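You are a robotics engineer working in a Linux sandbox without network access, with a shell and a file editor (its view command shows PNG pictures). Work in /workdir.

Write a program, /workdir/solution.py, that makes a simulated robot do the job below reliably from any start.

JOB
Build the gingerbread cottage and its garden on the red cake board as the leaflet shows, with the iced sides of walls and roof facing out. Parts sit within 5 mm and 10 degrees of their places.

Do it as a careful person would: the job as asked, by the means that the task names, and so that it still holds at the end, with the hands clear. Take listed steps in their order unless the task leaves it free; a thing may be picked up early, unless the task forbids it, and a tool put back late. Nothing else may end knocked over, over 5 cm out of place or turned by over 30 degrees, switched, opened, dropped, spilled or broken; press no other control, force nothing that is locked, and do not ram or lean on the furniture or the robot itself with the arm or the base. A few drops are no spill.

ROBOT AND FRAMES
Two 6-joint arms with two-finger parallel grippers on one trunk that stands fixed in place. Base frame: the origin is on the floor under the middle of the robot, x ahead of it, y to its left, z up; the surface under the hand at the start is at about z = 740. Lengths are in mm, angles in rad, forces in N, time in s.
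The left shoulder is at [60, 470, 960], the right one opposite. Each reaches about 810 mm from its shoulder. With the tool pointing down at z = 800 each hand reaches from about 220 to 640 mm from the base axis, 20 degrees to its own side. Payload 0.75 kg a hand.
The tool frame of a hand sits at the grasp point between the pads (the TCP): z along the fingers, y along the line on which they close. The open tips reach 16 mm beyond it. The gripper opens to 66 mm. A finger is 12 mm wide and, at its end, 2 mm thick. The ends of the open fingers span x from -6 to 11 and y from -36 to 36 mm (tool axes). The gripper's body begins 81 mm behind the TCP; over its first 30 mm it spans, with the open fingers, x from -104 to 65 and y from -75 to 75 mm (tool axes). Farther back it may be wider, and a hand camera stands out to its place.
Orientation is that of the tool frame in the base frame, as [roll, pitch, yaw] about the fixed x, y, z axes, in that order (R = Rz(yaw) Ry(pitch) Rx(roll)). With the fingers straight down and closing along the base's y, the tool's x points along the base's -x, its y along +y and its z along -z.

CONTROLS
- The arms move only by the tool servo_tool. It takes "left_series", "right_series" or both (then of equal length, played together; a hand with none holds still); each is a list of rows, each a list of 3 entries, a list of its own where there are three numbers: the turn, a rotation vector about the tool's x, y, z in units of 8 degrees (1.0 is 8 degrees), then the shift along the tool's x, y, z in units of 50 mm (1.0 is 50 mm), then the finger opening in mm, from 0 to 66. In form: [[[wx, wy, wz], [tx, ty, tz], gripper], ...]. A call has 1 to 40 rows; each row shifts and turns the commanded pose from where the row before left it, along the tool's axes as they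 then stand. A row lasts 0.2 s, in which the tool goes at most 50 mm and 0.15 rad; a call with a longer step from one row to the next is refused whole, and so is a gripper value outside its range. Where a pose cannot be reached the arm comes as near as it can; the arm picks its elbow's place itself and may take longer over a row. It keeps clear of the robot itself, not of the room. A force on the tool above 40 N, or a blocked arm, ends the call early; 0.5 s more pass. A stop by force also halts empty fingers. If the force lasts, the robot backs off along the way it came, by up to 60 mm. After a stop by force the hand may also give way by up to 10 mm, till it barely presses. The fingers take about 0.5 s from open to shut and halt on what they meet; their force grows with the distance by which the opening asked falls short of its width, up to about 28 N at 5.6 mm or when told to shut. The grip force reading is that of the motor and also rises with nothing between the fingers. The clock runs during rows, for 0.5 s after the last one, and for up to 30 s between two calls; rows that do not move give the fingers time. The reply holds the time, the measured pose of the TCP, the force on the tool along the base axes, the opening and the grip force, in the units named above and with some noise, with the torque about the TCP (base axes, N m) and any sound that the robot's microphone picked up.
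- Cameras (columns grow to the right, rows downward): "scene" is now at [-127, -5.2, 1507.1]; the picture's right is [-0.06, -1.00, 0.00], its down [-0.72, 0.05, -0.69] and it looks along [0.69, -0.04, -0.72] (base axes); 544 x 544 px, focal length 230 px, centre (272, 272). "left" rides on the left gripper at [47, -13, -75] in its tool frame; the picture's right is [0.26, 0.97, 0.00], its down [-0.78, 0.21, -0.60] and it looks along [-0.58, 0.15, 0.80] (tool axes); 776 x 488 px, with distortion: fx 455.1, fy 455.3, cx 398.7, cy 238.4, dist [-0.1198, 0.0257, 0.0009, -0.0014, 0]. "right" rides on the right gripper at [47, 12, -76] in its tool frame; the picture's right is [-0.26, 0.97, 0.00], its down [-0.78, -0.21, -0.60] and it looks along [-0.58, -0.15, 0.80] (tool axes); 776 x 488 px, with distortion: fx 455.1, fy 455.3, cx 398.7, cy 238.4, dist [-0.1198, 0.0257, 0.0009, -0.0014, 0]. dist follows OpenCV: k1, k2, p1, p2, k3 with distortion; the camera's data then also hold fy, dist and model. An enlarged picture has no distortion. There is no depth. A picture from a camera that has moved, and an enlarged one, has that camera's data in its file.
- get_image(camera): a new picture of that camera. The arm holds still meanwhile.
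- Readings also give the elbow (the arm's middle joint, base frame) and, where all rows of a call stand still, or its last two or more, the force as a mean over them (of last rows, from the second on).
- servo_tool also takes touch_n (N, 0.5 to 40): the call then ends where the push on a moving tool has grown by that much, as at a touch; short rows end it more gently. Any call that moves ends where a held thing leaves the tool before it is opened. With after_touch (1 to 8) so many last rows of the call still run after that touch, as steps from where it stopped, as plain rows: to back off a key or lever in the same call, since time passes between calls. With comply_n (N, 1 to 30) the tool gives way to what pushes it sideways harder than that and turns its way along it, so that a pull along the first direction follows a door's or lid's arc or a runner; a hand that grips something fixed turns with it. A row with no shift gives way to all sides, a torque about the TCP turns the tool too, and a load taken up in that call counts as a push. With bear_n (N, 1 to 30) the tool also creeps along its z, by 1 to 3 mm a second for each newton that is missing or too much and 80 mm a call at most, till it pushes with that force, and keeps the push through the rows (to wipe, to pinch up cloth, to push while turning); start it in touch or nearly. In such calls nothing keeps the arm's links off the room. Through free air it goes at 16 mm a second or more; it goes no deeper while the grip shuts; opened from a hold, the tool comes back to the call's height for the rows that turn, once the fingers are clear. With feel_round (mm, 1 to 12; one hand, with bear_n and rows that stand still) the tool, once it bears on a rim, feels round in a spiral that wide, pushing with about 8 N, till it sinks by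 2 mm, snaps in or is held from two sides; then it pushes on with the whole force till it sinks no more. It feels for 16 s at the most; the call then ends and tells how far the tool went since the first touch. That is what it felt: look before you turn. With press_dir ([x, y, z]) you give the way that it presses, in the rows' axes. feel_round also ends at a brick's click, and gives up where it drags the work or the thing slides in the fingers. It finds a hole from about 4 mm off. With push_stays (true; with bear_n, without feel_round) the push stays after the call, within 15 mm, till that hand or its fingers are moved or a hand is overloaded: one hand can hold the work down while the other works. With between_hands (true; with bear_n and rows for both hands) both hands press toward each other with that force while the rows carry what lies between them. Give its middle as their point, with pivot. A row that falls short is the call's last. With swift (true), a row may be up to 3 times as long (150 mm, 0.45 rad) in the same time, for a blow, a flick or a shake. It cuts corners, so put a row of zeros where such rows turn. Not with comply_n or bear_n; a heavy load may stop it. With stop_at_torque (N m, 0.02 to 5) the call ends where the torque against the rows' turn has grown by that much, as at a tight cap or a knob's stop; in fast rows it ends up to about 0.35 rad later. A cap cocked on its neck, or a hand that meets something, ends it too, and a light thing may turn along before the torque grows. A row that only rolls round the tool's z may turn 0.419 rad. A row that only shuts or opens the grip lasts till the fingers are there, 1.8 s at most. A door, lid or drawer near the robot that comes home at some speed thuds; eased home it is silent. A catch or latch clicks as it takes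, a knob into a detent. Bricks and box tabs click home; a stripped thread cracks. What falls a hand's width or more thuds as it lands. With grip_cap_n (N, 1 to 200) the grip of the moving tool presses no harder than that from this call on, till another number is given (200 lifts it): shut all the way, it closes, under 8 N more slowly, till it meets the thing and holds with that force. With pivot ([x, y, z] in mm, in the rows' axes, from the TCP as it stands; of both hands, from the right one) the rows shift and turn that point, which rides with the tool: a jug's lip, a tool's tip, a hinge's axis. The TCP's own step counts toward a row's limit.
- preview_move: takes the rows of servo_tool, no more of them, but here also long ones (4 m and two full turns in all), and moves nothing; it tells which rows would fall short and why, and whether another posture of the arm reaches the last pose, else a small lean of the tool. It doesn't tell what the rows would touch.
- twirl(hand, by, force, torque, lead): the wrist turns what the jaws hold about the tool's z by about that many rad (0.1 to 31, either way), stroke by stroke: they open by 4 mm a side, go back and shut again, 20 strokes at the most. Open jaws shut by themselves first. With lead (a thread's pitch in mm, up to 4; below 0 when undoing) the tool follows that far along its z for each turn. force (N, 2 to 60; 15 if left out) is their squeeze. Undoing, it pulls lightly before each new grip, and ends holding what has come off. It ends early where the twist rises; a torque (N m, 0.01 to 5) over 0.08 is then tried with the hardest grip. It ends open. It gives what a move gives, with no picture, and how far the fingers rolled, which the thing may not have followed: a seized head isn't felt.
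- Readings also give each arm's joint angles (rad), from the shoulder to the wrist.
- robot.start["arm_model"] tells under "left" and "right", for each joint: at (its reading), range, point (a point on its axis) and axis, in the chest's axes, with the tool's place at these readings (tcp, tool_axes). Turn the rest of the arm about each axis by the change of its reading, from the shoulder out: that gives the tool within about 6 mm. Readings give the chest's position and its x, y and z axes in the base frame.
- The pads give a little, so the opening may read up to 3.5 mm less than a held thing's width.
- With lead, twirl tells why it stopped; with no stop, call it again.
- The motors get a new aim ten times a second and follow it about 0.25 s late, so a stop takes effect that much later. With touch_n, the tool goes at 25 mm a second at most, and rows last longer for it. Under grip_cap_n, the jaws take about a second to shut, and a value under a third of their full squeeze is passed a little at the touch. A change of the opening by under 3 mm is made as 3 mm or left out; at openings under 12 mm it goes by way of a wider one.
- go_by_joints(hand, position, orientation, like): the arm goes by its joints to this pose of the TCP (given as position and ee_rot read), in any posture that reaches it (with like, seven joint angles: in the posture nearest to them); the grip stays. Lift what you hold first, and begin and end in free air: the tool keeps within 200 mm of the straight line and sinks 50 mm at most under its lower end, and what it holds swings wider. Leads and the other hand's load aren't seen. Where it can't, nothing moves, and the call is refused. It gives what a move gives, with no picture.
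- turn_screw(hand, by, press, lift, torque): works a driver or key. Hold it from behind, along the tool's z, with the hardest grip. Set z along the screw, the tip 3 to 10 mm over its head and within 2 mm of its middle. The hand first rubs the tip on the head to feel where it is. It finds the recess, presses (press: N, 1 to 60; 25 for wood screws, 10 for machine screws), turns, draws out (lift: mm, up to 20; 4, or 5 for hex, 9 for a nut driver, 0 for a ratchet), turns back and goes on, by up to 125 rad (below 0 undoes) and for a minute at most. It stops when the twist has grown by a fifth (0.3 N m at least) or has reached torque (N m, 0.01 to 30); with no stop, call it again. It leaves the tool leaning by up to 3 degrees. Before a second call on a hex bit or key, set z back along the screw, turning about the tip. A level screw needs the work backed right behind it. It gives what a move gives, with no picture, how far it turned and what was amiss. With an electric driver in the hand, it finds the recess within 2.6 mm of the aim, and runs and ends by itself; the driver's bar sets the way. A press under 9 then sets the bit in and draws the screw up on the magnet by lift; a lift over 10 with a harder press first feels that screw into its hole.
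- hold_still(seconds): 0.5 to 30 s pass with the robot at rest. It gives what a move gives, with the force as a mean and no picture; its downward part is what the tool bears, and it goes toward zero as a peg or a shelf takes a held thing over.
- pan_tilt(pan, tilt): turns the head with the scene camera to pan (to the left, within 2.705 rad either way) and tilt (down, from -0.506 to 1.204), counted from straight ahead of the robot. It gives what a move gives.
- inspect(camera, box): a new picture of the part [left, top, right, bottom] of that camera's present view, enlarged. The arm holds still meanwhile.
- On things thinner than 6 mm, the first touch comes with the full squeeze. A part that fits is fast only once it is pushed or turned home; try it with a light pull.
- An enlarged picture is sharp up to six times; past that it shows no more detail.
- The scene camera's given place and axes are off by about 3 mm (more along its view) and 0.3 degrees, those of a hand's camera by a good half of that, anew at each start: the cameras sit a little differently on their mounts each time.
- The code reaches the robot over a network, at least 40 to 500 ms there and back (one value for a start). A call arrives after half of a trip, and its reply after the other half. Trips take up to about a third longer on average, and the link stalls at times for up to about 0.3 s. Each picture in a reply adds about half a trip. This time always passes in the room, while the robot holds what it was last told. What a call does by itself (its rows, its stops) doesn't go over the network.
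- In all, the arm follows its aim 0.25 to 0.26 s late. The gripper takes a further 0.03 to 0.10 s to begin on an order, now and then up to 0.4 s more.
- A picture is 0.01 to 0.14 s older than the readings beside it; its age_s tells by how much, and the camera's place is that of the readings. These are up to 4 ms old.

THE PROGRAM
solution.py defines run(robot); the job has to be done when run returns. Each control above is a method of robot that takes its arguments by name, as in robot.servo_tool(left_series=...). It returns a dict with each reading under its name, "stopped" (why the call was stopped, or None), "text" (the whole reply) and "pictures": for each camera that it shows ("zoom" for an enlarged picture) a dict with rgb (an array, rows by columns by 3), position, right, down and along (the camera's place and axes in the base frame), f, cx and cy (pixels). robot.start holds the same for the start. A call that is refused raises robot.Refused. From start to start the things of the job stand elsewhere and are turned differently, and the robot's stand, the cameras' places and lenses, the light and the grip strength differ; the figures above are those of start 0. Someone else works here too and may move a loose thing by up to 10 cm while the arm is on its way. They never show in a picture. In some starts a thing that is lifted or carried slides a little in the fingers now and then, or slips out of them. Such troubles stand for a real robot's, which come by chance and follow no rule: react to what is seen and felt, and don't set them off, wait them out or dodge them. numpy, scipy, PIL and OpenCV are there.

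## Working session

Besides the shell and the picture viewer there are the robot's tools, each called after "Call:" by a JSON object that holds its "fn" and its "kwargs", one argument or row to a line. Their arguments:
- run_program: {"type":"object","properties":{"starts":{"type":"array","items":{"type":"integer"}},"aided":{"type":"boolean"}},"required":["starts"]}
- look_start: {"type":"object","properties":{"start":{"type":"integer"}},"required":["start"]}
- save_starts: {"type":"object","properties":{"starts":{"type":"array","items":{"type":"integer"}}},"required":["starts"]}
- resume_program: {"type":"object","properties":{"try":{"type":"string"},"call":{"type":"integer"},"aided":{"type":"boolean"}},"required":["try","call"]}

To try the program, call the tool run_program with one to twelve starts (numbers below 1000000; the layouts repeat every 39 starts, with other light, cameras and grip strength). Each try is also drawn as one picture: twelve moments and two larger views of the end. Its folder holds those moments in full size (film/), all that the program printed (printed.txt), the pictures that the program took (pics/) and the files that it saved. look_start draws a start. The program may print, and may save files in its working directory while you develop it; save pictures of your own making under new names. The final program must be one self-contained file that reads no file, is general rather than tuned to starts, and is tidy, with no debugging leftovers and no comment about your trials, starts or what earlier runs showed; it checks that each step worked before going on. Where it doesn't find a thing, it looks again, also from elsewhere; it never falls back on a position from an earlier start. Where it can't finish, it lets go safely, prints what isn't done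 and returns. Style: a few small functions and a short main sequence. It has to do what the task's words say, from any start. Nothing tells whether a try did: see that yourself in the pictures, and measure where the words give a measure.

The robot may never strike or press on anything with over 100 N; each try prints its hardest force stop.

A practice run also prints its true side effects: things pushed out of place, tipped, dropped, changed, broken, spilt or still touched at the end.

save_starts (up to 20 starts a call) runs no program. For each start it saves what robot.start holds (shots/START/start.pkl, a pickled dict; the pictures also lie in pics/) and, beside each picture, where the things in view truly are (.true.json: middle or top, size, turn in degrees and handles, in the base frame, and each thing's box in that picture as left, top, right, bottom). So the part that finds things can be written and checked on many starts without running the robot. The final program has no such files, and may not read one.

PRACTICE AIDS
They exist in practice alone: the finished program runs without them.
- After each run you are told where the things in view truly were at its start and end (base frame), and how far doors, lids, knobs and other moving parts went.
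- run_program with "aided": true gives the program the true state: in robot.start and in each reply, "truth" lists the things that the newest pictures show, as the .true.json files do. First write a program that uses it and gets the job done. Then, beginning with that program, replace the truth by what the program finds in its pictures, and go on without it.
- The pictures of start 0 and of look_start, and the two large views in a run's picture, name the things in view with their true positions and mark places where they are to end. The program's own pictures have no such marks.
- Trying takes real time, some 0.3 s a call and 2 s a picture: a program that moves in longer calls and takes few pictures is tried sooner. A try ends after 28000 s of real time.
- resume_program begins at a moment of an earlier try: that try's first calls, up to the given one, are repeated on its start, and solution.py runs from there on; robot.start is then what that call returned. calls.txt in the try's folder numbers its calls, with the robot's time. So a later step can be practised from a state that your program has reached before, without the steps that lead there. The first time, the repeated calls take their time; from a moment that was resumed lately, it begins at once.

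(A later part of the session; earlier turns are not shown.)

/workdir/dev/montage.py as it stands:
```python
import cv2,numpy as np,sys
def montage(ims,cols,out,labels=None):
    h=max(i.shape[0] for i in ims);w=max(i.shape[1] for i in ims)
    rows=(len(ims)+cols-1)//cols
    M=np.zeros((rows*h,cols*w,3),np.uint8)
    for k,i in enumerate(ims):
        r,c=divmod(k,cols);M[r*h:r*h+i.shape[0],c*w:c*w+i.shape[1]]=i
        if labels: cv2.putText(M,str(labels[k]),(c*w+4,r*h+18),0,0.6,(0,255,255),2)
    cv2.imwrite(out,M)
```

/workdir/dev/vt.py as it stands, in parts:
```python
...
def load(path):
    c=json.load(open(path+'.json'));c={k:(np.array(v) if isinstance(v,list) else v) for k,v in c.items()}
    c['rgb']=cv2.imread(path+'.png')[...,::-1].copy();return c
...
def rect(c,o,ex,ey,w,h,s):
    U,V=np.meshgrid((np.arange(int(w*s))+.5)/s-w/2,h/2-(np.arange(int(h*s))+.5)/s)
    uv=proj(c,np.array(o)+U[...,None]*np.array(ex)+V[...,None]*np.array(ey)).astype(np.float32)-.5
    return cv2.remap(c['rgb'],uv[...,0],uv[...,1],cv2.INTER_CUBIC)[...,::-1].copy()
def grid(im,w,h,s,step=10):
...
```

Call:
{"fn": "run_program", "kwargs": {
  "starts": [28,12,24,13]
}}

```text
start 28: the program crashed; ended at 6 s after 3 calls; force stops 0; side effects: none; picture: runs/008_start28/film.png
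truly, at the start (base frame, mm): gingerbread side wall middle [290.0, 280.0, 785.0], turned -90.0 degrees; gingerbread side wall middle [344.0, 280.0, 785.0], turned -90.0 degrees; gingerbread door gable middle [506.0, 280.0, 807.0], turned -90.0 degrees; gingerbread window gable middle [560.0, 280.0, 807.0], turned -90.0 degrees; sugar door middle [315.0, 390.0, 773.0], turned 0.0 degrees; gingerbread roof panel middle [398.0, 280.0, 798.0], turned -90.0 degrees; gingerbread roof panel middle [452.0, 280.0, 798.0], turned -90.0 degrees; gingerbread chimney middle [390.0, 390.0, 771.0], turned -90.0 degrees; tree cookie middle [495.0, -200.0, 788.0], turned -90.0 degrees; tree cookie middle [495.0, -275.0, 788.0], turned -90.0 degrees; tree cookie middle [495.0, -350.0, 788.0], turned -90.0 degrees; lollipop middle [278.0, -155.0, 747.0], turned 148.0 degrees; lollipop middle [533.0, -302.0, 759.0], turned -165.0 degrees; gingerbread fence middle [365.0, -225.0, 770.0], turned -90.0 degrees; gingerbread fence middle [365.0, -325.0, 770.0], turned -90.0 degrees; gumdrop middle [463.0, -165.0, 762.0], turned 53.0 degrees
truly, at the end (base frame, mm): gingerbread side wall middle [290.0, 280.0, 785.0], turned -90.0 degrees; gingerbread side wall middle [344.0, 280.0, 785.0], turned -90.0 degrees; gingerbread door gable middle [506.0, 280.0, 807.0], turned -90.0 degrees; gingerbread window gable middle [560.0, 280.0, 807.0], turned -90.0 degrees; sugar door middle [315.0, 390.0, 773.0], turned 0.0 degrees; gingerbread roof panel middle [398.0, 280.0, 798.0], turned -90.0 degrees; gingerbread roof panel middle [452.0, 280.0, 798.0], turned -90.0 degrees; gingerbread chimney middle [390.0, 390.0, 771.0], turned -90.0 degrees; tree cookie middle [495.0, -200.0, 788.0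], turned -90.0 degrees; tree cookie middle [495.0, -275.0, 788.0], turned -90.0 degrees; tree cookie middle [495.0, -350.0, 788.0], turned -90.0 degrees; lollipop middle [278.0, -155.0, 747.0], turned 148.0 degrees; gingerbread fence middle [365.0, -225.0, 770.0], turned -90.0 degrees; gingerbread fence middle [365.0, -325.0, 770.0], turned -90.0 degrees; gumdrop middle [463.0, -165.0, 762.0], turned 53.0 degrees; gumdrop middle [405.0, -307.0, 762.0], turned 117.0 degrees
2 vm /workdir/runs/008_start28
bench 0.10891890525817871
Traceback (most recent call last):
  File "solution.py", line 83, in run
    tr=b.call('get_image',camera='scene')['truth']
       ~~~~~~~~~~~~~~~~~~~~~~~~~~~~~~~~~~^^^^^^^^^
KeyError: 'truth'

start 12: the program crashed; ended at 6 s after 3 calls; force stops 0; side effects: none; picture: runs/008_start12/film.png
truly, at the start (base frame, mm): gingerbread side wall middle [292.0, 281.0, 785.0], turned -84.0 degrees; gingerbread side wall middle [346.0, 286.0, 785.0], turned -84.0 degrees; gingerbread door gable middle [507.0, 303.0, 807.0], turned -84.0 degrees; gingerbread window gable middle [561.0, 309.0, 807.0], turned -84.0 degrees; sugar door middle [306.0, 393.0, 773.0], turned 6.0 degrees; gingerbread roof panel middle [400.0, 292.0, 798.0], turned -84.0 degrees; gingerbread roof panel middle [454.0, 298.0, 798.0], turned -84.0 degrees; gingerbread chimney middle [381.0, 401.0, 771.0], turned -84.0 degrees; tree cookie middle [495.0, -200.0, 788.0], turned -90.0 degrees; tree cookie middle [495.0, -275.0, 788.0], turned -90.0 degrees; tree cookie middle [495.0, -350.0, 788.0], turned -90.0 degrees; lollipop middle [406.0, -172.0, 759.0], turned 99.0 degrees; lollipop middle [542.0, -369.0, 759.0], turned -3.0 degrees; gingerbread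 fence middle [365.0, -225.0, 770.0], turned -90.0 degrees; gingerbread fence middle [365.0, -325.0, 770.0], turned -90.0 degrees; gumdrop middle [435.0, -244.0, 762.0], turned 103.0 degrees
truly, at the end (base frame, mm): gingerbread side wall middle [292.0, 281.0, 785.0], turned -84.0 degrees; gingerbread side wall middle [346.0, 286.0, 785.0], turned -84.0 degrees; gingerbread door gable middle [507.0, 303.0, 807.0], turned -84.0 degrees; gingerbread window gable middle [561.0, 309.0, 807.0], turned -84.0 degrees; sugar door middle [306.0, 393.0, 773.0], turned 6.0 degrees; gingerbread roof panel middle [400.0, 292.0, 798.0], turned -84.0 degrees; gingerbread roof panel middle [454.0, 298.0, 798.0], turned -84.0 degrees; gingerbread chimney middle [381.0, 401.0, 771.0], turned -84.0 degrees; tree cookie middle [495.0, -200.0, 788.0], turned -90.0 degrees; tree cookie middle [495.0, -275.0, 788.0], turned -90.0 degrees; tree cookie middle [495.0, -350.0, 788.0], turned -90.0 degrees; lollipop middle [406.0, -172.0, 759.0], turned 99.0 degrees; lollipop middle [542.0, -369.0, 759.0], turned -3.0 degrees; gingerbread fence middle [365.0, -225.0, 770.0], turned -90.0 degrees; gingerbread fence middle [365.0, -325.0, 770.0], turned -90.0 degrees; gumdrop middle [435.0, -244.0, 762.0], turned 103.0 degrees
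2 vm /workdir/runs/008_start12
bench 0.15036487579345703
Traceback (most recent call last):
  File "solution.py", line 83, in run
    tr=b.call('get_image',camera='scene')['truth']
       ~~~~~~~~~~~~~~~~~~~~~~~~~~~~~~~~~~^^^^^^^^^
KeyError: 'truth'

start 24: the program crashed; ended at 6 s after 3 calls; force stops 0; side effects: none; picture: runs/008_start24/film.png
truly, at the start (base frame, mm): gingerbread side wall middle [341.0, 237.0, 785.0], turned -87.0 degrees; gingerbread side wall middle [395.0, 240.0, 785.0], turned -87.0 degrees; gingerbread door gable middle [557.0, 249.0, 807.0], turned -87.0 degrees; gingerbread window gable middle [611.0, 252.0, 807.0], turned -87.0 degrees; sugar door middle [360.0, 349.0, 773.0], turned 3.0 degrees; gingerbread roof panel middle [449.0, 243.0, 798.0], turned -87.0 degrees; gingerbread roof panel middle [503.0, 246.0, 798.0], turned -87.0 degrees; gingerbread chimney middle [435.0, 353.0, 771.0], turned -87.0 degrees; tree cookie middle [553.0, -256.0, 788.0], turned -88.0 degrees; tree cookie middle [556.0, -331.0, 788.0], turned -88.0 degrees; tree cookie middle [558.0, -406.0, 788.0], turned -88.0 degrees; lollipop middle [484.0, -283.0, 783.0], turned -88.0 degrees; lollipop middle [610.0, -424.0, 759.0], turned -120.0 degrees; gingerbread fence middle [424.0, -285.0, 770.0], turned -88.0 degrees; gingerbread fence middle [428.0, -385.0, 770.0], turned -88.0 degrees; gumdrop middle [394.0, -245.0, 762.0], turned 5.0 degrees
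truly, at the end (base frame, mm): gingerbread side wall middle [341.0, 237.0, 785.0], turned -87.0 degrees; gingerbread side wall middle [395.0, 240.0, 785.0], turned -87.0 degrees; gingerbread door gable middle [557.0, 249.0, 807.0], turned -87.0 degrees; gingerbread window gable middle [611.0, 252.0, 807.0], turned -87.0 degrees; sugar door middle [360.0, 349.0, 773.0], turned 3.0 degrees; gingerbread roof panel middle [449.0, 243.0, 798.0], turned -87.0 degrees; gingerbread roof panel middle [503.0, 246.0, 798.0], turned -87.0 degrees; gingerbread chimney middle [435.0, 353.0, 771.0], turned -87.0 degrees; tree cookie middle [553.0, -256.0, 788.0], turned -88.0 degrees; tree cookie middle [556.0, -331.0, 788.0], turned -88.0 degrees; tree cookie middle [558.0, -406.0, 788.0], turned -88.0 degrees; lollipop middle [484.0, -283.0, 783.0], turned -88.0 degrees; lollipop middle [610.0, -424.0, 759.0], turned -120.0 degrees; gingerbread fence middle [424.0, -285.0, 770.0], turned -88.0 degrees; gingerbread fence middle [428.0, -385.0, 770.0], turned -88.0 degrees; gumdrop middle [394.0, -245.0, 762.0], turned 5.0 degrees
2 vm /workdir/runs/008_start24
bench 0.1295456886291504
Traceback (most recent call last):
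  File "solution.py", line 83, in run
    tr=b.call('get_image',camera='scene')['truth']
       ~~~~~~~~~~~~~~~~~~~~~~~~~~~~~~~~~~^^^^^^^^^
KeyError: 'truth'

start 13: the program crashed; ended at 5 s after 3 calls; force stops 0; side effects: none; picture: runs/008_start13/film.png
truly, at the start (base frame, mm): gingerbread side wall middle [301.0, 174.0, 785.0], turned -90.0 degrees; gingerbread side wall middle [355.0, 174.0, 785.0], turned -90.0 degrees; gingerbread door gable middle [517.0, 174.0, 807.0], turned -90.0 degrees; gingerbread window gable middle [571.0, 174.0, 807.0], turned -90.0 degrees; sugar door middle [326.0, 284.0, 773.0], turned 0.0 degrees; gingerbread roof panel middle [409.0, 174.0, 798.0], turned -90.0 degrees; gingerbread roof panel middle [463.0, 174.0, 798.0], turned -90.0 degrees; gingerbread chimney middle [401.0, 284.0, 771.0], turned -90.0 degrees; tree cookie middle [495.0, -300.0, 788.0], turned -90.0 degrees; tree cookie middle [495.0, -375.0, 788.0], turned -90.0 degrees; tree cookie middle [495.0, -450.0, 788.0], turned -90.0 degrees; lollipop middle [461.0, -296.0, 759.0], turned 152.0 degrees; lollipop middle [397.0, -429.0, 759.0], turned -3.0 degrees; gingerbread fence middle [365.0, -325.0, 770.0], turned -90.0 degrees; gingerbread fence middle [365.0, -425.0, 770.0], turned -90.0 degrees; gumdrop middle [381.0, -478.0, 762.0], turned 44.0 degrees
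truly, at the end (base frame, mm): gingerbread side wall middle [301.0, 174.0, 785.0], turned -90.0 degrees; gingerbread side wall middle [355.0, 174.0, 785.0], turned -90.0 degrees; gingerbread door gable middle [517.0, 174.0, 807.0], turned -90.0 degrees; gingerbread window gable middle [571.0, 174.0, 807.0], turned -90.0 degrees; sugar door middle [326.0, 284.0, 773.0], turned 0.0 degrees; gingerbread roof panel middle [409.0, 174.0, 798.0], turned -90.0 degrees; gingerbread roof panel middle [463.0, 174.0, 798.0], turned -90.0 degrees; gingerbread chimney middle [401.0, 284.0, 771.0], turned -90.0 degrees; tree cookie middle [495.0, -300.0, 788.0], turned -90.0 degrees; tree cookie middle [495.0, -375.0, 788.0], turned -90.0 degrees; tree cookie middle [495.0, -450.0, 788.0], turned -90.0 degrees; lollipop middle [461.0, -296.0, 759.0], turned 152.0 degrees; lollipop middle [397.0, -429.0, 759.0], turned -3.0 degrees; gingerbread fence middle [365.0, -325.0, 770.0], turned -90.0 degrees; gingerbread fence middle [365.0, -425.0, 770.0], turned -90.0 degrees; gumdrop middle [381.0, -478.0, 762.0], turned 44.0 degrees
2 vm /workdir/runs/008_start13
bench 0.10253643989562988
Traceback (most recent call last):
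  File "solution.py", line 83, in run
    tr=b.call('get_image',camera='scene')['truth']
       ~~~~~~~~~~~~~~~~~~~~~~~~~~~~~~~~~~^^^^^^^^^
KeyError: 'truth'
```

Call:
{"fn": "run_program", "kwargs": {
  "starts": [28,12,24],
  "aided": true
}}

```text
start 28: the program ran to its end; ended at 199 s after 230 calls; force stops 0; side effects: cottage tree on the floor; cottage fence on the floor; picture: runs/009_start28/film.png
truly, at the start (base frame, mm): gingerbread side wall middle [290.0, 280.0, 785.0], turned -90.0 degrees; gingerbread side wall middle [344.0, 280.0, 785.0], turned -90.0 degrees; gingerbread door gable middle [506.0, 280.0, 807.0], turned -90.0 degrees; gingerbread window gable middle [560.0, 280.0, 807.0], turned -90.0 degrees; sugar door middle [315.0, 390.0, 773.0], turned 0.0 degrees; gingerbread roof panel middle [398.0, 280.0, 798.0], turned -90.0 degrees; gingerbread roof panel middle [452.0, 280.0, 798.0], turned -90.0 degrees; gingerbread chimney middle [390.0, 390.0, 771.0], turned -90.0 degrees; tree cookie middle [495.0, -200.0, 788.0], turned -90.0 degrees; tree cookie middle [495.0, -275.0, 788.0], turned -90.0 degrees; tree cookie middle [495.0, -350.0, 788.0], turned -90.0 degrees; lollipop middle [278.0, -155.0, 747.0], turned 148.0 degrees; lollipop middle [533.0, -302.0, 759.0], turned -165.0 degrees; gingerbread fence middle [365.0, -225.0, 770.0], turned -90.0 degrees; gingerbread fence middle [365.0, -325.0, 770.0], turned -90.0 degrees; gumdrop middle [463.0, -165.0, 762.0], turned 53.0 degrees
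truly, at the end (base frame, mm): gingerbread side wall middle [290.0, 280.0, 785.0], turned -90.0 degrees; gingerbread side wall middle [344.0, 280.0, 785.0], turned -90.0 degrees; gingerbread door gable middle [506.0, 280.0, 807.0], turned -90.0 degrees; gingerbread window gable middle [560.0, 280.0, 807.0], turned -90.0 degrees; sugar door middle [315.0, 390.0, 773.0], turned 0.0 degrees; gingerbread roof panel middle [398.0, 280.0, 798.0], turned -90.0 degrees; gingerbread roof panel middle [452.0, 280.0, 798.0], turned -90.0 degrees; gingerbread chimney middle [390.0, 390.0, 771.0], turned -90.0 degrees; tree cookie middle [495.0, -200.0, 788.0], turned -90.0 degrees; tree cookie middle [495.0, -275.0, 788.0], turned -90.0 degrees; lollipop middle [278.0, -155.0, 747.0], turned 148.0 degrees; gingerbread fence middle [366.0, -325.0, 770.0], turned -90.0 degrees; gumdrop middle [463.0, -165.0, 762.0], turned 53.0 degrees; gumdrop middle [405.0, -307.0, 762.0], turned 117.0 degrees; gumdrop middle [405.0, -374.0, 762.0], turned -86.0 degrees; iced cake board middle [435.0, 15.0, 754.0], turned -90.0 degrees
2 vm /workdir/runs/009_start28
bench 0.10544919967651367
 right t 13.0 meas-cmd [ 4.3   2.3   6.3   0.69 -0.61 -0.11] F [0.3, -0.4, 2.6] open 29.9 None
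 right t 15.6 meas-cmd [ 2.1   2.6   4.2   0.4  -0.38 -0.1 ] F [-1.3, -0.2, 1.3] open 5.0 None
 right t 17.4 meas-cmd [-2.7  -2.2  -7.1  -0.57  0.78 -0.22] F [0.2, -0.4, -3.4] open 5.0 None
 right t 22.8 meas-cmd [ 2.7   3.    6.5   0.35 -0.38  0.41] F [-0.3, 0.6, 1.4] open 5.0 None
 right t 24.1 meas-cmd [ -0.9   -2.8  -10.1   -1.21   0.72   0.29] F [0.7, 0.6, -2.9] open 5.0 None
 right t 29.3 meas-cmd [ 2.3   4.2   0.4   0.97 -0.72 -0.28] F [0.5, 0.2, 2.1] open 5.0 None
 right t 30.2 meas-cmd [ 2.7   4.8  -0.4   1.09 -0.84 -0.11] F [1.0, 0.7, 1.4] open 30.2 None
 right t 31.4 meas-cmd [ -1.4    8.2  -11.2    2.06   0.5    0.59] F [0.6, 1.1, -2.6] open 30.2 None
 right t 35.5 meas-cmd [ 2.4   1.5   6.1   0.8  -0.61  0.12] F [1.1, 0.3, 2.6] open 30.2 None
 right t 38.1 meas-cmd [ 0.9   1.3   2.8   0.57 -0.21 -0.22] F [1.1, -0.1, 2.5] open 5.0 None
 right t 39.7 meas-cmd [ -4.6    0.2  -11.4    0.29   1.41   0.02] F [0.2, -0.1, -2.9] open 5.0 None
 right t 58.6 meas-cmd [ 4.    1.7   6.7   0.52 -0.32  0.12] F [0.6, -0.3, 2.5] open 5.0 None
 right t 60.0 meas-cmd [  0.2   -2.1  -15.    -0.97   1.18   0.06] F [1.5, 1.1, -2.7] open 5.0 None
 right t 65.3 meas-cmd [ 1.9   3.1  -1.4   1.32 -0.27 -0.22] F [0.3, 0.2, 1.9] open 5.0 None
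 right t 66.3 meas-cmd [ 2.1   3.5  -2.9   1.2  -0.49  0.01] F [-1.7, 0.9, 2.1] open 29.9 None
 right t 67.5 meas-cmd [ -2.5    6.5  -17.5    2.17   1.18   0.26] F [0.1, -0.9, -3.4] open 29.9 None

start 12: the program ran to its end; ended at 221 s after 230 calls; force stops 0; side effects: cottage tree on the floor; cottage fence on the floor; picture: runs/009_start12/film.png
truly, at the start (base frame, mm): gingerbread side wall middle [292.0, 281.0, 785.0], turned -84.0 degrees; gingerbread side wall middle [346.0, 286.0, 785.0], turned -84.0 degrees; gingerbread door gable middle [507.0, 303.0, 807.0], turned -84.0 degrees; gingerbread window gable middle [561.0, 309.0, 807.0], turned -84.0 degrees; sugar door middle [306.0, 393.0, 773.0], turned 6.0 degrees; gingerbread roof panel middle [400.0, 292.0, 798.0], turned -84.0 degrees; gingerbread roof panel middle [454.0, 298.0, 798.0], turned -84.0 degrees; gingerbread chimney middle [381.0, 401.0, 771.0], turned -84.0 degrees; tree cookie middle [495.0, -200.0, 788.0], turned -90.0 degrees; tree cookie middle [495.0, -275.0, 788.0], turned -90.0 degrees; tree cookie middle [495.0, -350.0, 788.0], turned -90.0 degrees; lollipop middle [406.0, -172.0, 759.0], turned 99.0 degrees; lollipop middle [542.0, -369.0, 759.0], turned -3.0 degrees; gingerbread fence middle [365.0, -225.0, 770.0], turned -90.0 degrees; gingerbread fence middle [365.0, -325.0, 770.0], turned -90.0 degrees; gumdrop middle [435.0, -244.0, 762.0], turned 103.0 degrees
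truly, at the end (base frame, mm): gingerbread side wall middle [292.0, 281.0, 785.0], turned -84.0 degrees; gingerbread side wall middle [346.0, 286.0, 785.0], turned -84.0 degrees; gingerbread door gable middle [507.0, 303.0, 807.0], turned -84.0 degrees; gingerbread window gable middle [561.0, 309.0, 807.0], turned -84.0 degrees; sugar door middle [306.0, 393.0, 773.0], turned 6.0 degrees; gingerbread roof panel middle [400.0, 292.0, 798.0], turned -84.0 degrees; gingerbread roof panel middle [454.0, 298.0, 798.0], turned -84.0 degrees; gingerbread chimney middle [381.0, 401.0, 771.0], turned -84.0 degrees; tree cookie middle [495.0, -200.0, 788.0], turned -90.0 degrees; tree cookie middle [495.0, -275.0, 788.0], turned -90.0 degrees; lollipop middle [406.0, -172.0, 759.0], turned 99.0 degrees; lollipop middle [542.0, -369.0, 759.0], turned -3.0 degrees; gingerbread fence middle [365.0, -325.0, 770.0], turned -90.0 degrees; gumdrop middle [435.0, -244.0, 762.0], turned 103.0 degrees; gumdrop middle [392.0, -325.0, 762.0], turned -95.0 degrees; gumdrop middle [467.0, -297.0, 762.0], turned -114.0 degrees
2 vm /workdir/runs/009_start12
bench 0.10125255584716797
 right t 13.2 meas-cmd [ 5.7   1.5   6.9   0.52 -0.61  0.01] F [1.0, 1.0, 1.1] open 29.9 None
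 right t 15.7 meas-cmd [ 2.4   2.6   5.    0.23 -0.44  0.01] F [-1.6, -1.2, 2.9] open 4.8 None
 right t 17.6 meas-cmd [-3.6  -1.5  -9.4  -0.69  0.89  0.24] F [0.4, -0.6, -2.9] open 4.8 None
 right t 23.3 meas-cmd [ 4.6   0.9   5.8   0.23 -0.61  0.18] F [1.6, 0.3, 1.4] open 4.8 None
 right t 25.0 meas-cmd [  1.2   -1.8  -11.7   -1.49   0.6    0.29] F [-0.2, 0.0, -3.5] open 4.8 None
 right t 30.4 meas-cmd [ 1.8   2.2   1.5   0.92 -0.61 -0.22] F [0.8, -1.1, 1.7] open 4.8 None
 right t 31.6 meas-cmd [ 2.3   2.3   0.5   0.92 -0.89  0.12] F [0.8, -1.1, 1.6] open 29.6 None
 right t 32.9 meas-cmd [-2.3   6.7  -8.9   1.6   0.49  0.08] F [-0.5, -0.5, -2.7] open 29.6 None
 right t 37.2 meas-cmd [ 4.2   3.6   7.8   0.4  -0.78  0.18] F [1.5, 1.3, 1.4] open 29.6 None
 right t 39.8 meas-cmd [ 1.6   3.7   6.2   0.29 -0.32  0.18] F [-1.5, -1.5, 3.6] open 5.4 None
 right t 41.4 meas-cmd [-3.2   3.   -9.5  -0.23  1.18  0.52] F [-0.5, 0.7, -3.8] open 5.4 None
 right t 61.1 meas-cmd [ 3.4   1.4   5.2  -0.11 -0.49  0.13] F [1.4, 1.5, 1.5] open 5.1 None
 right t 62.8 meas-cmd [ -1.5   -1.   -15.4   -1.61   1.18   0.17] F [-0.7, 0.8, -3.7] open 5.1 None
 right t 68.3 meas-cmd [ 1.7   3.9   0.7   0.69 -0.38 -0.11] F [0.6, -1.5, 2.1] open 5.1 None
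 right t 69.3 meas-cmd [ 2.7   5.   -0.5   0.97 -0.67 -0.28] F [1.3, -1.0, 1.5] open 30.3 None
 right t 70.6 meas-cmd [ -1.1    6.9  -19.9    1.95   1.3    0.15] F [-0.5, -0.7, -3.0] open 30.3 None

start 24: the program ran to its end; ended at 281 s after 230 calls; force stops 0; side effects: cottage tree on the floor; cottage fence on the floor; picture: runs/009_start24/film.png
truly, at the start (base frame, mm): gingerbread side wall middle [341.0, 237.0, 785.0], turned -87.0 degrees; gingerbread side wall middle [395.0, 240.0, 785.0], turned -87.0 degrees; gingerbread door gable middle [557.0, 249.0, 807.0], turned -87.0 degrees; gingerbread window gable middle [611.0, 252.0, 807.0], turned -87.0 degrees; sugar door middle [360.0, 349.0, 773.0], turned 3.0 degrees; gingerbread roof panel middle [449.0, 243.0, 798.0], turned -87.0 degrees; gingerbread roof panel middle [503.0, 246.0, 798.0], turned -87.0 degrees; gingerbread chimney middle [435.0, 353.0, 771.0], turned -87.0 degrees; tree cookie middle [553.0, -256.0, 788.0], turned -88.0 degrees; tree cookie middle [556.0, -331.0, 788.0], turned -88.0 degrees; tree cookie middle [558.0, -406.0, 788.0], turned -88.0 degrees; lollipop middle [484.0, -283.0, 783.0], turned -88.0 degrees; lollipop middle [610.0, -424.0, 759.0], turned -120.0 degrees; gingerbread fence middle [424.0, -285.0, 770.0], turned -88.0 degrees; gingerbread fence middle [428.0, -385.0, 770.0], turned -88.0 degrees; gumdrop middle [394.0, -245.0, 762.0], turned 5.0 degrees
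truly, at the end (base frame, mm): gingerbread side wall middle [341.0, 237.0, 785.0], turned -87.0 degrees; gingerbread side wall middle [395.0, 240.0, 785.0], turned -87.0 degrees; gingerbread door gable middle [557.0, 249.0, 807.0], turned -87.0 degrees; gingerbread window gable middle [611.0, 252.0, 807.0], turned -87.0 degrees; sugar door middle [360.0, 349.0, 773.0], turned 3.0 degrees; gingerbread roof panel middle [449.0, 243.0, 798.0], turned -87.0 degrees; gingerbread roof panel middle [503.0, 246.0, 798.0], turned -87.0 degrees; tree cookie middle [553.0, -256.0, 788.0], turned -88.0 degrees; tree cookie middle [556.0, -331.0, 788.0], turned -88.0 degrees; lollipop middle [484.0, -283.0, 783.0], turned -88.0 degrees; lollipop middle [610.0, -424.0, 759.0], turned -120.0 degrees; gingerbread fence middle [442.0, -1126.0, 18.0], turned -92.0 degrees; gingerbread fence middle [428.0, -385.0, 770.0], turned -88.0 degrees; gumdrop middle [394.0, -245.0, 762.0], turned 5.0 degrees; gumdrop middle [341.0, -408.0, 762.0], turned -9.0 degrees; iced cake board middle [485.0, -35.0, 754.0], turned -90.0 degrees
2 vm /workdir/runs/009_start24
bench 0.11801695823669434
 right t 14.8 meas-cmd [ 3.9   1.9   5.9   0.53 -0.36  0.13] F [2.2, 0.0, 2.2] open 30.0 None
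 right t 18.1 meas-cmd [ 1.1   2.5   3.1   0.4   0.04 -0.1 ] F [-0.9, 0.1, 5.2] open 5.1 None
 right t 20.1 meas-cmd [-3.   -0.3  -9.4  -0.1   1.12  0.07] F [-0.1, -0.1, -3.0] open 5.1 None
 right t 26.7 meas-cmd [ 2.7   1.9   7.3   0.57 -0.38 -0.1 ] F [0.4, 0.7, 1.8] open 5.1 None
 right t 29.1 meas-cmd [-0.4  -1.9  -9.8  -1.03  1.07 -0.11] F [1.1, -0.2, -3.1] open 5.1 None
 right t 34.6 meas-cmd [ 5.3   4.4   1.1   1.03 -0.33 -0.62] F [0.4, -1.3, 1.9] open 5.1 None
 right t 35.8 meas-cmd [ 5.4   5.3   0.    1.09 -0.33 -0.62] F [-0.9, -0.3, 1.5] open 30.1 None
 right t 37.3 meas-cmd [  1.4    8.1  -13.4    2.01   1.18  -0.08] F [-0.6, 0.9, -2.7] open 30.1 None
 right t 41.7 meas-cmd [ 2.1   3.5   3.8   0.82 -0.35  0.13] F [-0.2, -0.3, 2.0] open 30.1 None
 right t 45.1 meas-cmd [0.1  3.7  0.5  0.8  0.12 0.02] F [-2.8, 0.9, 3.5] open 5.2 None
 right t 47.1 meas-cmd [ -4.1    2.6  -14.5    0.44   1.94   0.2 ] F [-0.1, 0.1, -3.0] open 5.2 None
 right t 69.0 meas-cmd [-1.1   3.5   7.1   0.29 -0.09  0.01] F [0.7, 0.8, 2.0] open 5.2 None
 right t 71.5 meas-cmd [ -4.2    0.3  -14.8   -1.03   1.64  -0.  ] F [-0.1, 0.5, -2.2] open 5.2 None
 right t 77.2 meas-cmd [ 0.    1.8  -0.4   1.09 -0.04 -0.28] F [1.3, -0.8, 1.5] open 5.2 None
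 right t 78.4 meas-cmd [ 0.3   3.1  -2.3   1.32 -0.21 -0.11] F [1.6, -1.0, 1.1] open 30.1 None
 right t 79.9 meas-cmd [ -4.1    5.3  -22.1    2.17   1.59   0.27] F [1.0, -1.2, -2.9] open 30.1 None
 t: 165.8
left_position: [458.5, 52.7, 942.2]
left_ee_rot: [-3.138, -0.007, -3.131]
left_ft_force: [-2.9, 2.9, 0.7]
left_ft_torque: [-0.07, -0.02, 0.06]
left_opening: 19.9
left_grip_force: 0.1
left_joint angles: [0.806, 1.042, 0.0, 0.251, 0.009, 1.852, 0.819]
left_elbow: [259.9, 262.0, 1059.8]
left h
```

```bash
cd /workdir; cat >> dev/vt.py <<'E'
def tagged(run):
    L=pickle.load(open(run+'/log.pkl','rb'));files=sorted(f[:-4] for f in glob.glob(run+'/pics/*.png') if '/000_' not in f);out=[];last=None;k=0
    for e in L:
        if 'left_position' in e['r']: last=e
        if e['r']['pictures']: out.append(dict(path=files[k],tag=e['tag'],r=last['r'],cmd=e['cmd'],truth=e['r'].get('truth'),move=last['tag']));k+=1
    return out
E
python - <<'E'
import sys;sys.path.insert(0,'dev')
from vt import *
t=tagged('runs/009_start28')
print([(e['path'][-8:-5],e['tag']) for e in t if e['tag']!='sweep'])
s=[e for e in t if e['tag'].startswith(('show','back','over','pre'))]
montage([cv2.imread(e['path']+'.png') for e in s],3,'tmp/a.png',[e['path'][-8:-5] for e in s])
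im=cv2.imread('tmp/a.png');cv2.imwrite('tmp/a.png',cv2.resize(im,None,fx=.75,fy=.75,interpolation=cv2.INTER_AREA))
for e in s: print(e['tag'],[(u['name'],u['centre'],u['yaw'],u['tilt']) for u in e['truth'] if u['centre'][2]>850])
E
```

```text
[('04_', ''), ('005', 'board'), ('006', 'rack'), ('007', 'tray'), ('011', 'prefence'), ('016', 'showfence'), ('020', 'overfence'), ('021', 'overfence'), ('031', 'pretree'), ('036', 'showtree'), ('039', 'backtree'), ('044', 'overtree'), ('045', 'overtree'), ('054', 'grip'), ('055', 'fingers'), ('056', 'own'), ('058', 'grip'), ('059', 'fingers'), ('060', 'own'), ('063', 'grip'), ('064', 'fingers'), ('065', 'own'), ('069', 'grip'), ('070', 'fingers'), ('071', 'own'), ('074', 'grip'), ('075', 'fingers'), ('076', 'own'), ('080', 'grip'), ('081', 'fingers'), ('082', 'own'), ('084', 'grip'), ('085', 'fingers'), ('086', 'own'), ('089', 'grip'), ('090', 'fingers'), ('091', 'own'), ('093', 'grip'), ('094', 'fingers'), ('095', 'own'), ('099', 'grip'), ('100', 'fingers'), ('101', 'own')]
prefence []
showfence [('gingerbread fence', [319.0, -153.0, 944.0], -88.0, 33)]
overfence []
overfence []
pretree []
showtree [('tree cookie', [314.0, -149.0, 938.0], -88.0, 33)]
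backtree [('tree cookie', [313.0, -143.0, 937.0], 89.0, 35)]
overtree []
overtree []
```

View /workdir/tmp/a.png

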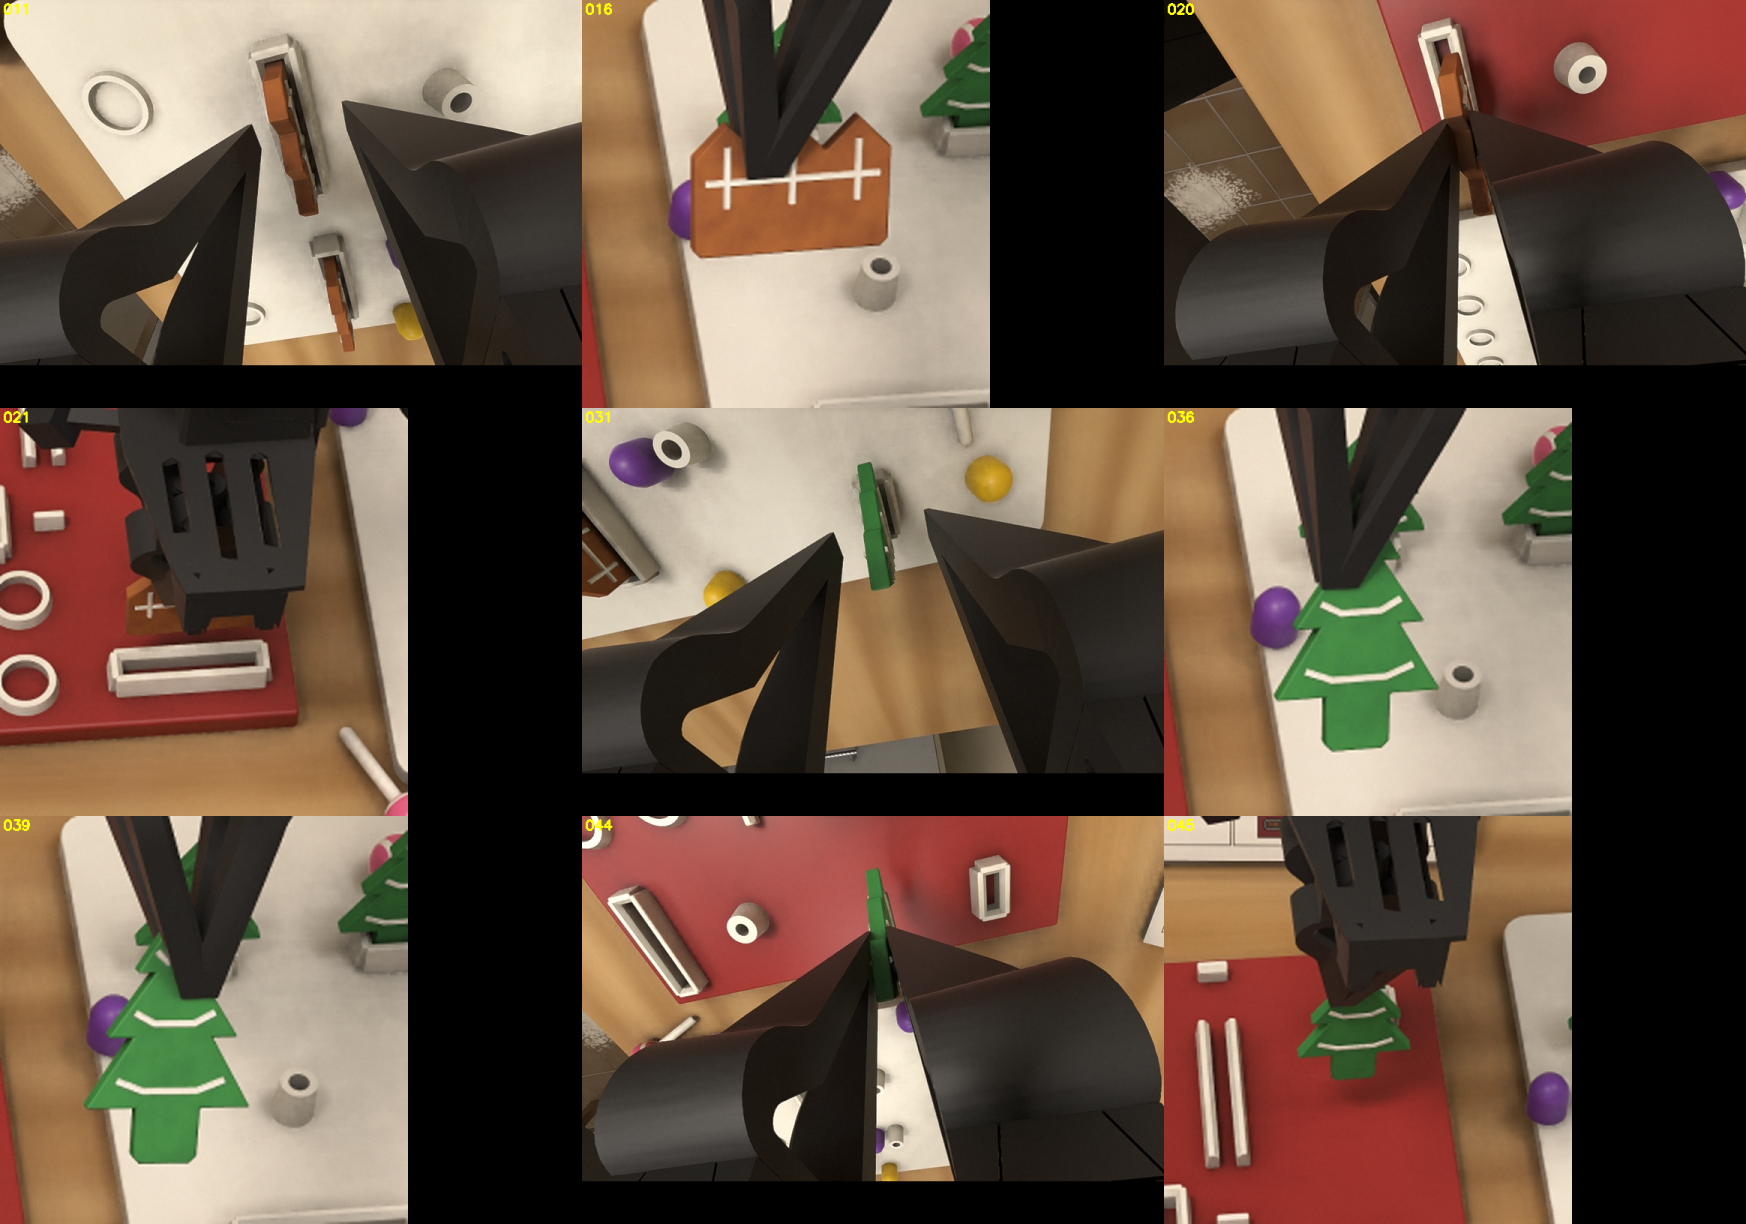

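```bash
cd /workdir; python - <<'E'
import sys;sys.path.insert(0,'dev')
from vt import *
from scipy.spatial.transform import Rotation as Rot
t=tagged('runs/009_start28')
s=[e for e in t if e['tag']=='grip'][:5]
out=[]
for e in s[:4]:
    c=load(e['path']);r=e['r'];R=Rot.from_euler('xyz',r['right_ee_rot']).as_matrix();p=np.array(r['right_position'])
    v=p-c['position'];k=np.argmax(np.abs(v@R[:,:2]));print(e['path'][-12:],k,(v@R)/np.linalg.norm(v))
    ex=R[:,1-k]
    out.append(grid(rect(c,p-R[:,2]*80,ex,-R[:,2],240,220,3.6),240,220,3.6))
montage(out,2,'tmp/a.png')
E
```

```text
ics/054_zoom 0 [-0.94 -0.19  0.27]
ics/058_zoom 1 [ 0.19 -0.94  0.27]
ics/063_zoom 1 [-0.2   0.94  0.27]
ics/069_zoom 0 [0.9  0.34 0.27]
```

View /workdir/tmp/a.png

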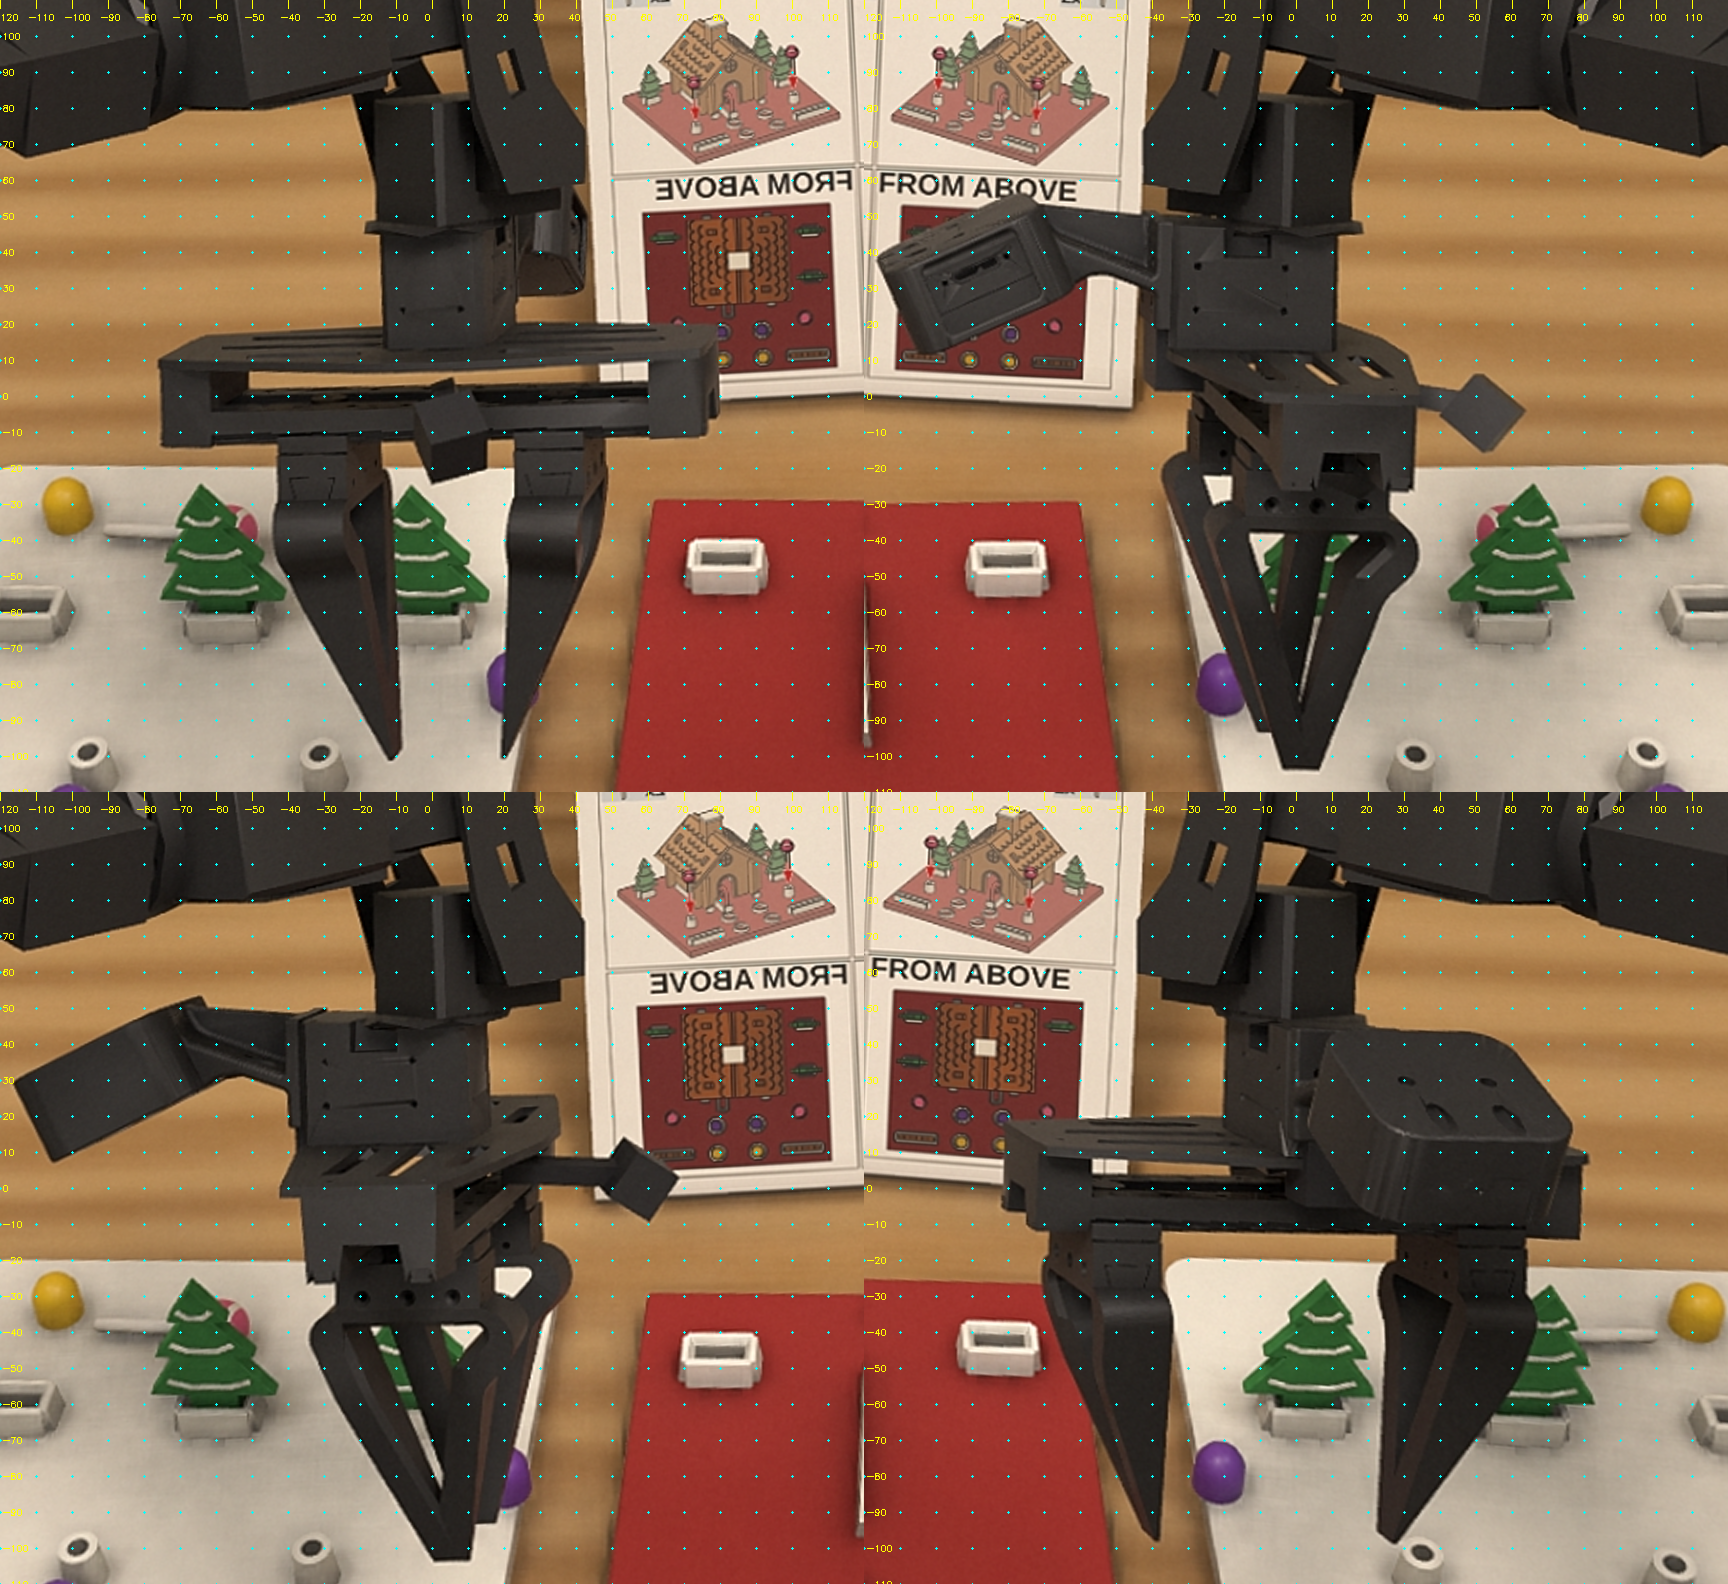

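```bash
cd /workdir; python - <<'E'
import sys;sys.path.insert(0,'dev')
from vt import *
from scipy.spatial.transform import Rotation as Rot
def fix(c):
    c['position']=c['position']-c['along']*6;return c
c=fix(load('runs/004_start28/pics/004_zoom'));print(c['along'],c['cx'],c['cy'],c['f'])
a=grid(rect(c,[433,15,762],[0,-1,0],[1,0,0],300,280,3),300,280,3)
c=fix(load('runs/006_start28/pics/201_zoom'));print(c['along'],c['cx'],c['cy'],c['f'])
b=grid(rect(c,[425,310,762],[0,-1,0],[1,0,0],280,360,2.35),280,360,2.35,20)
montage([a,b],2,'tmp/a.png')
out=[]
for k,ctr,yaw,tilt in(('009_start28/pics/016',[319,-153,944],-88,33),('009_start28/pics/036',[314,-149,938],-88,33),('006_start28/pics/151',[292,119,972],-89,27),('006_start28/pics/165',[294,127,979],-88,29)):
    c=fix(load('runs/'+k+'_zoom'));R=Rot.from_euler('z',yaw+90,degrees=True).as_matrix()@Rot.from_euler('y',tilt,degrees=True).as_matrix()
    ex=-R[:,1];ey=R[:,2];o=np.array(ctr)-(12 if '165' in k else 3)*R[:,0]
    out.append(grid(rect(c,o,ex,ey,64,84,7),64,84,7,5))
montage(out,4,'tmp/b.png')
E
```

```text
[ 0.53 -0.04 -0.85] 388.1 414.1 1674.3
[ 0.53 -0.04 -0.85] 739.8 374.7 1236.6
```

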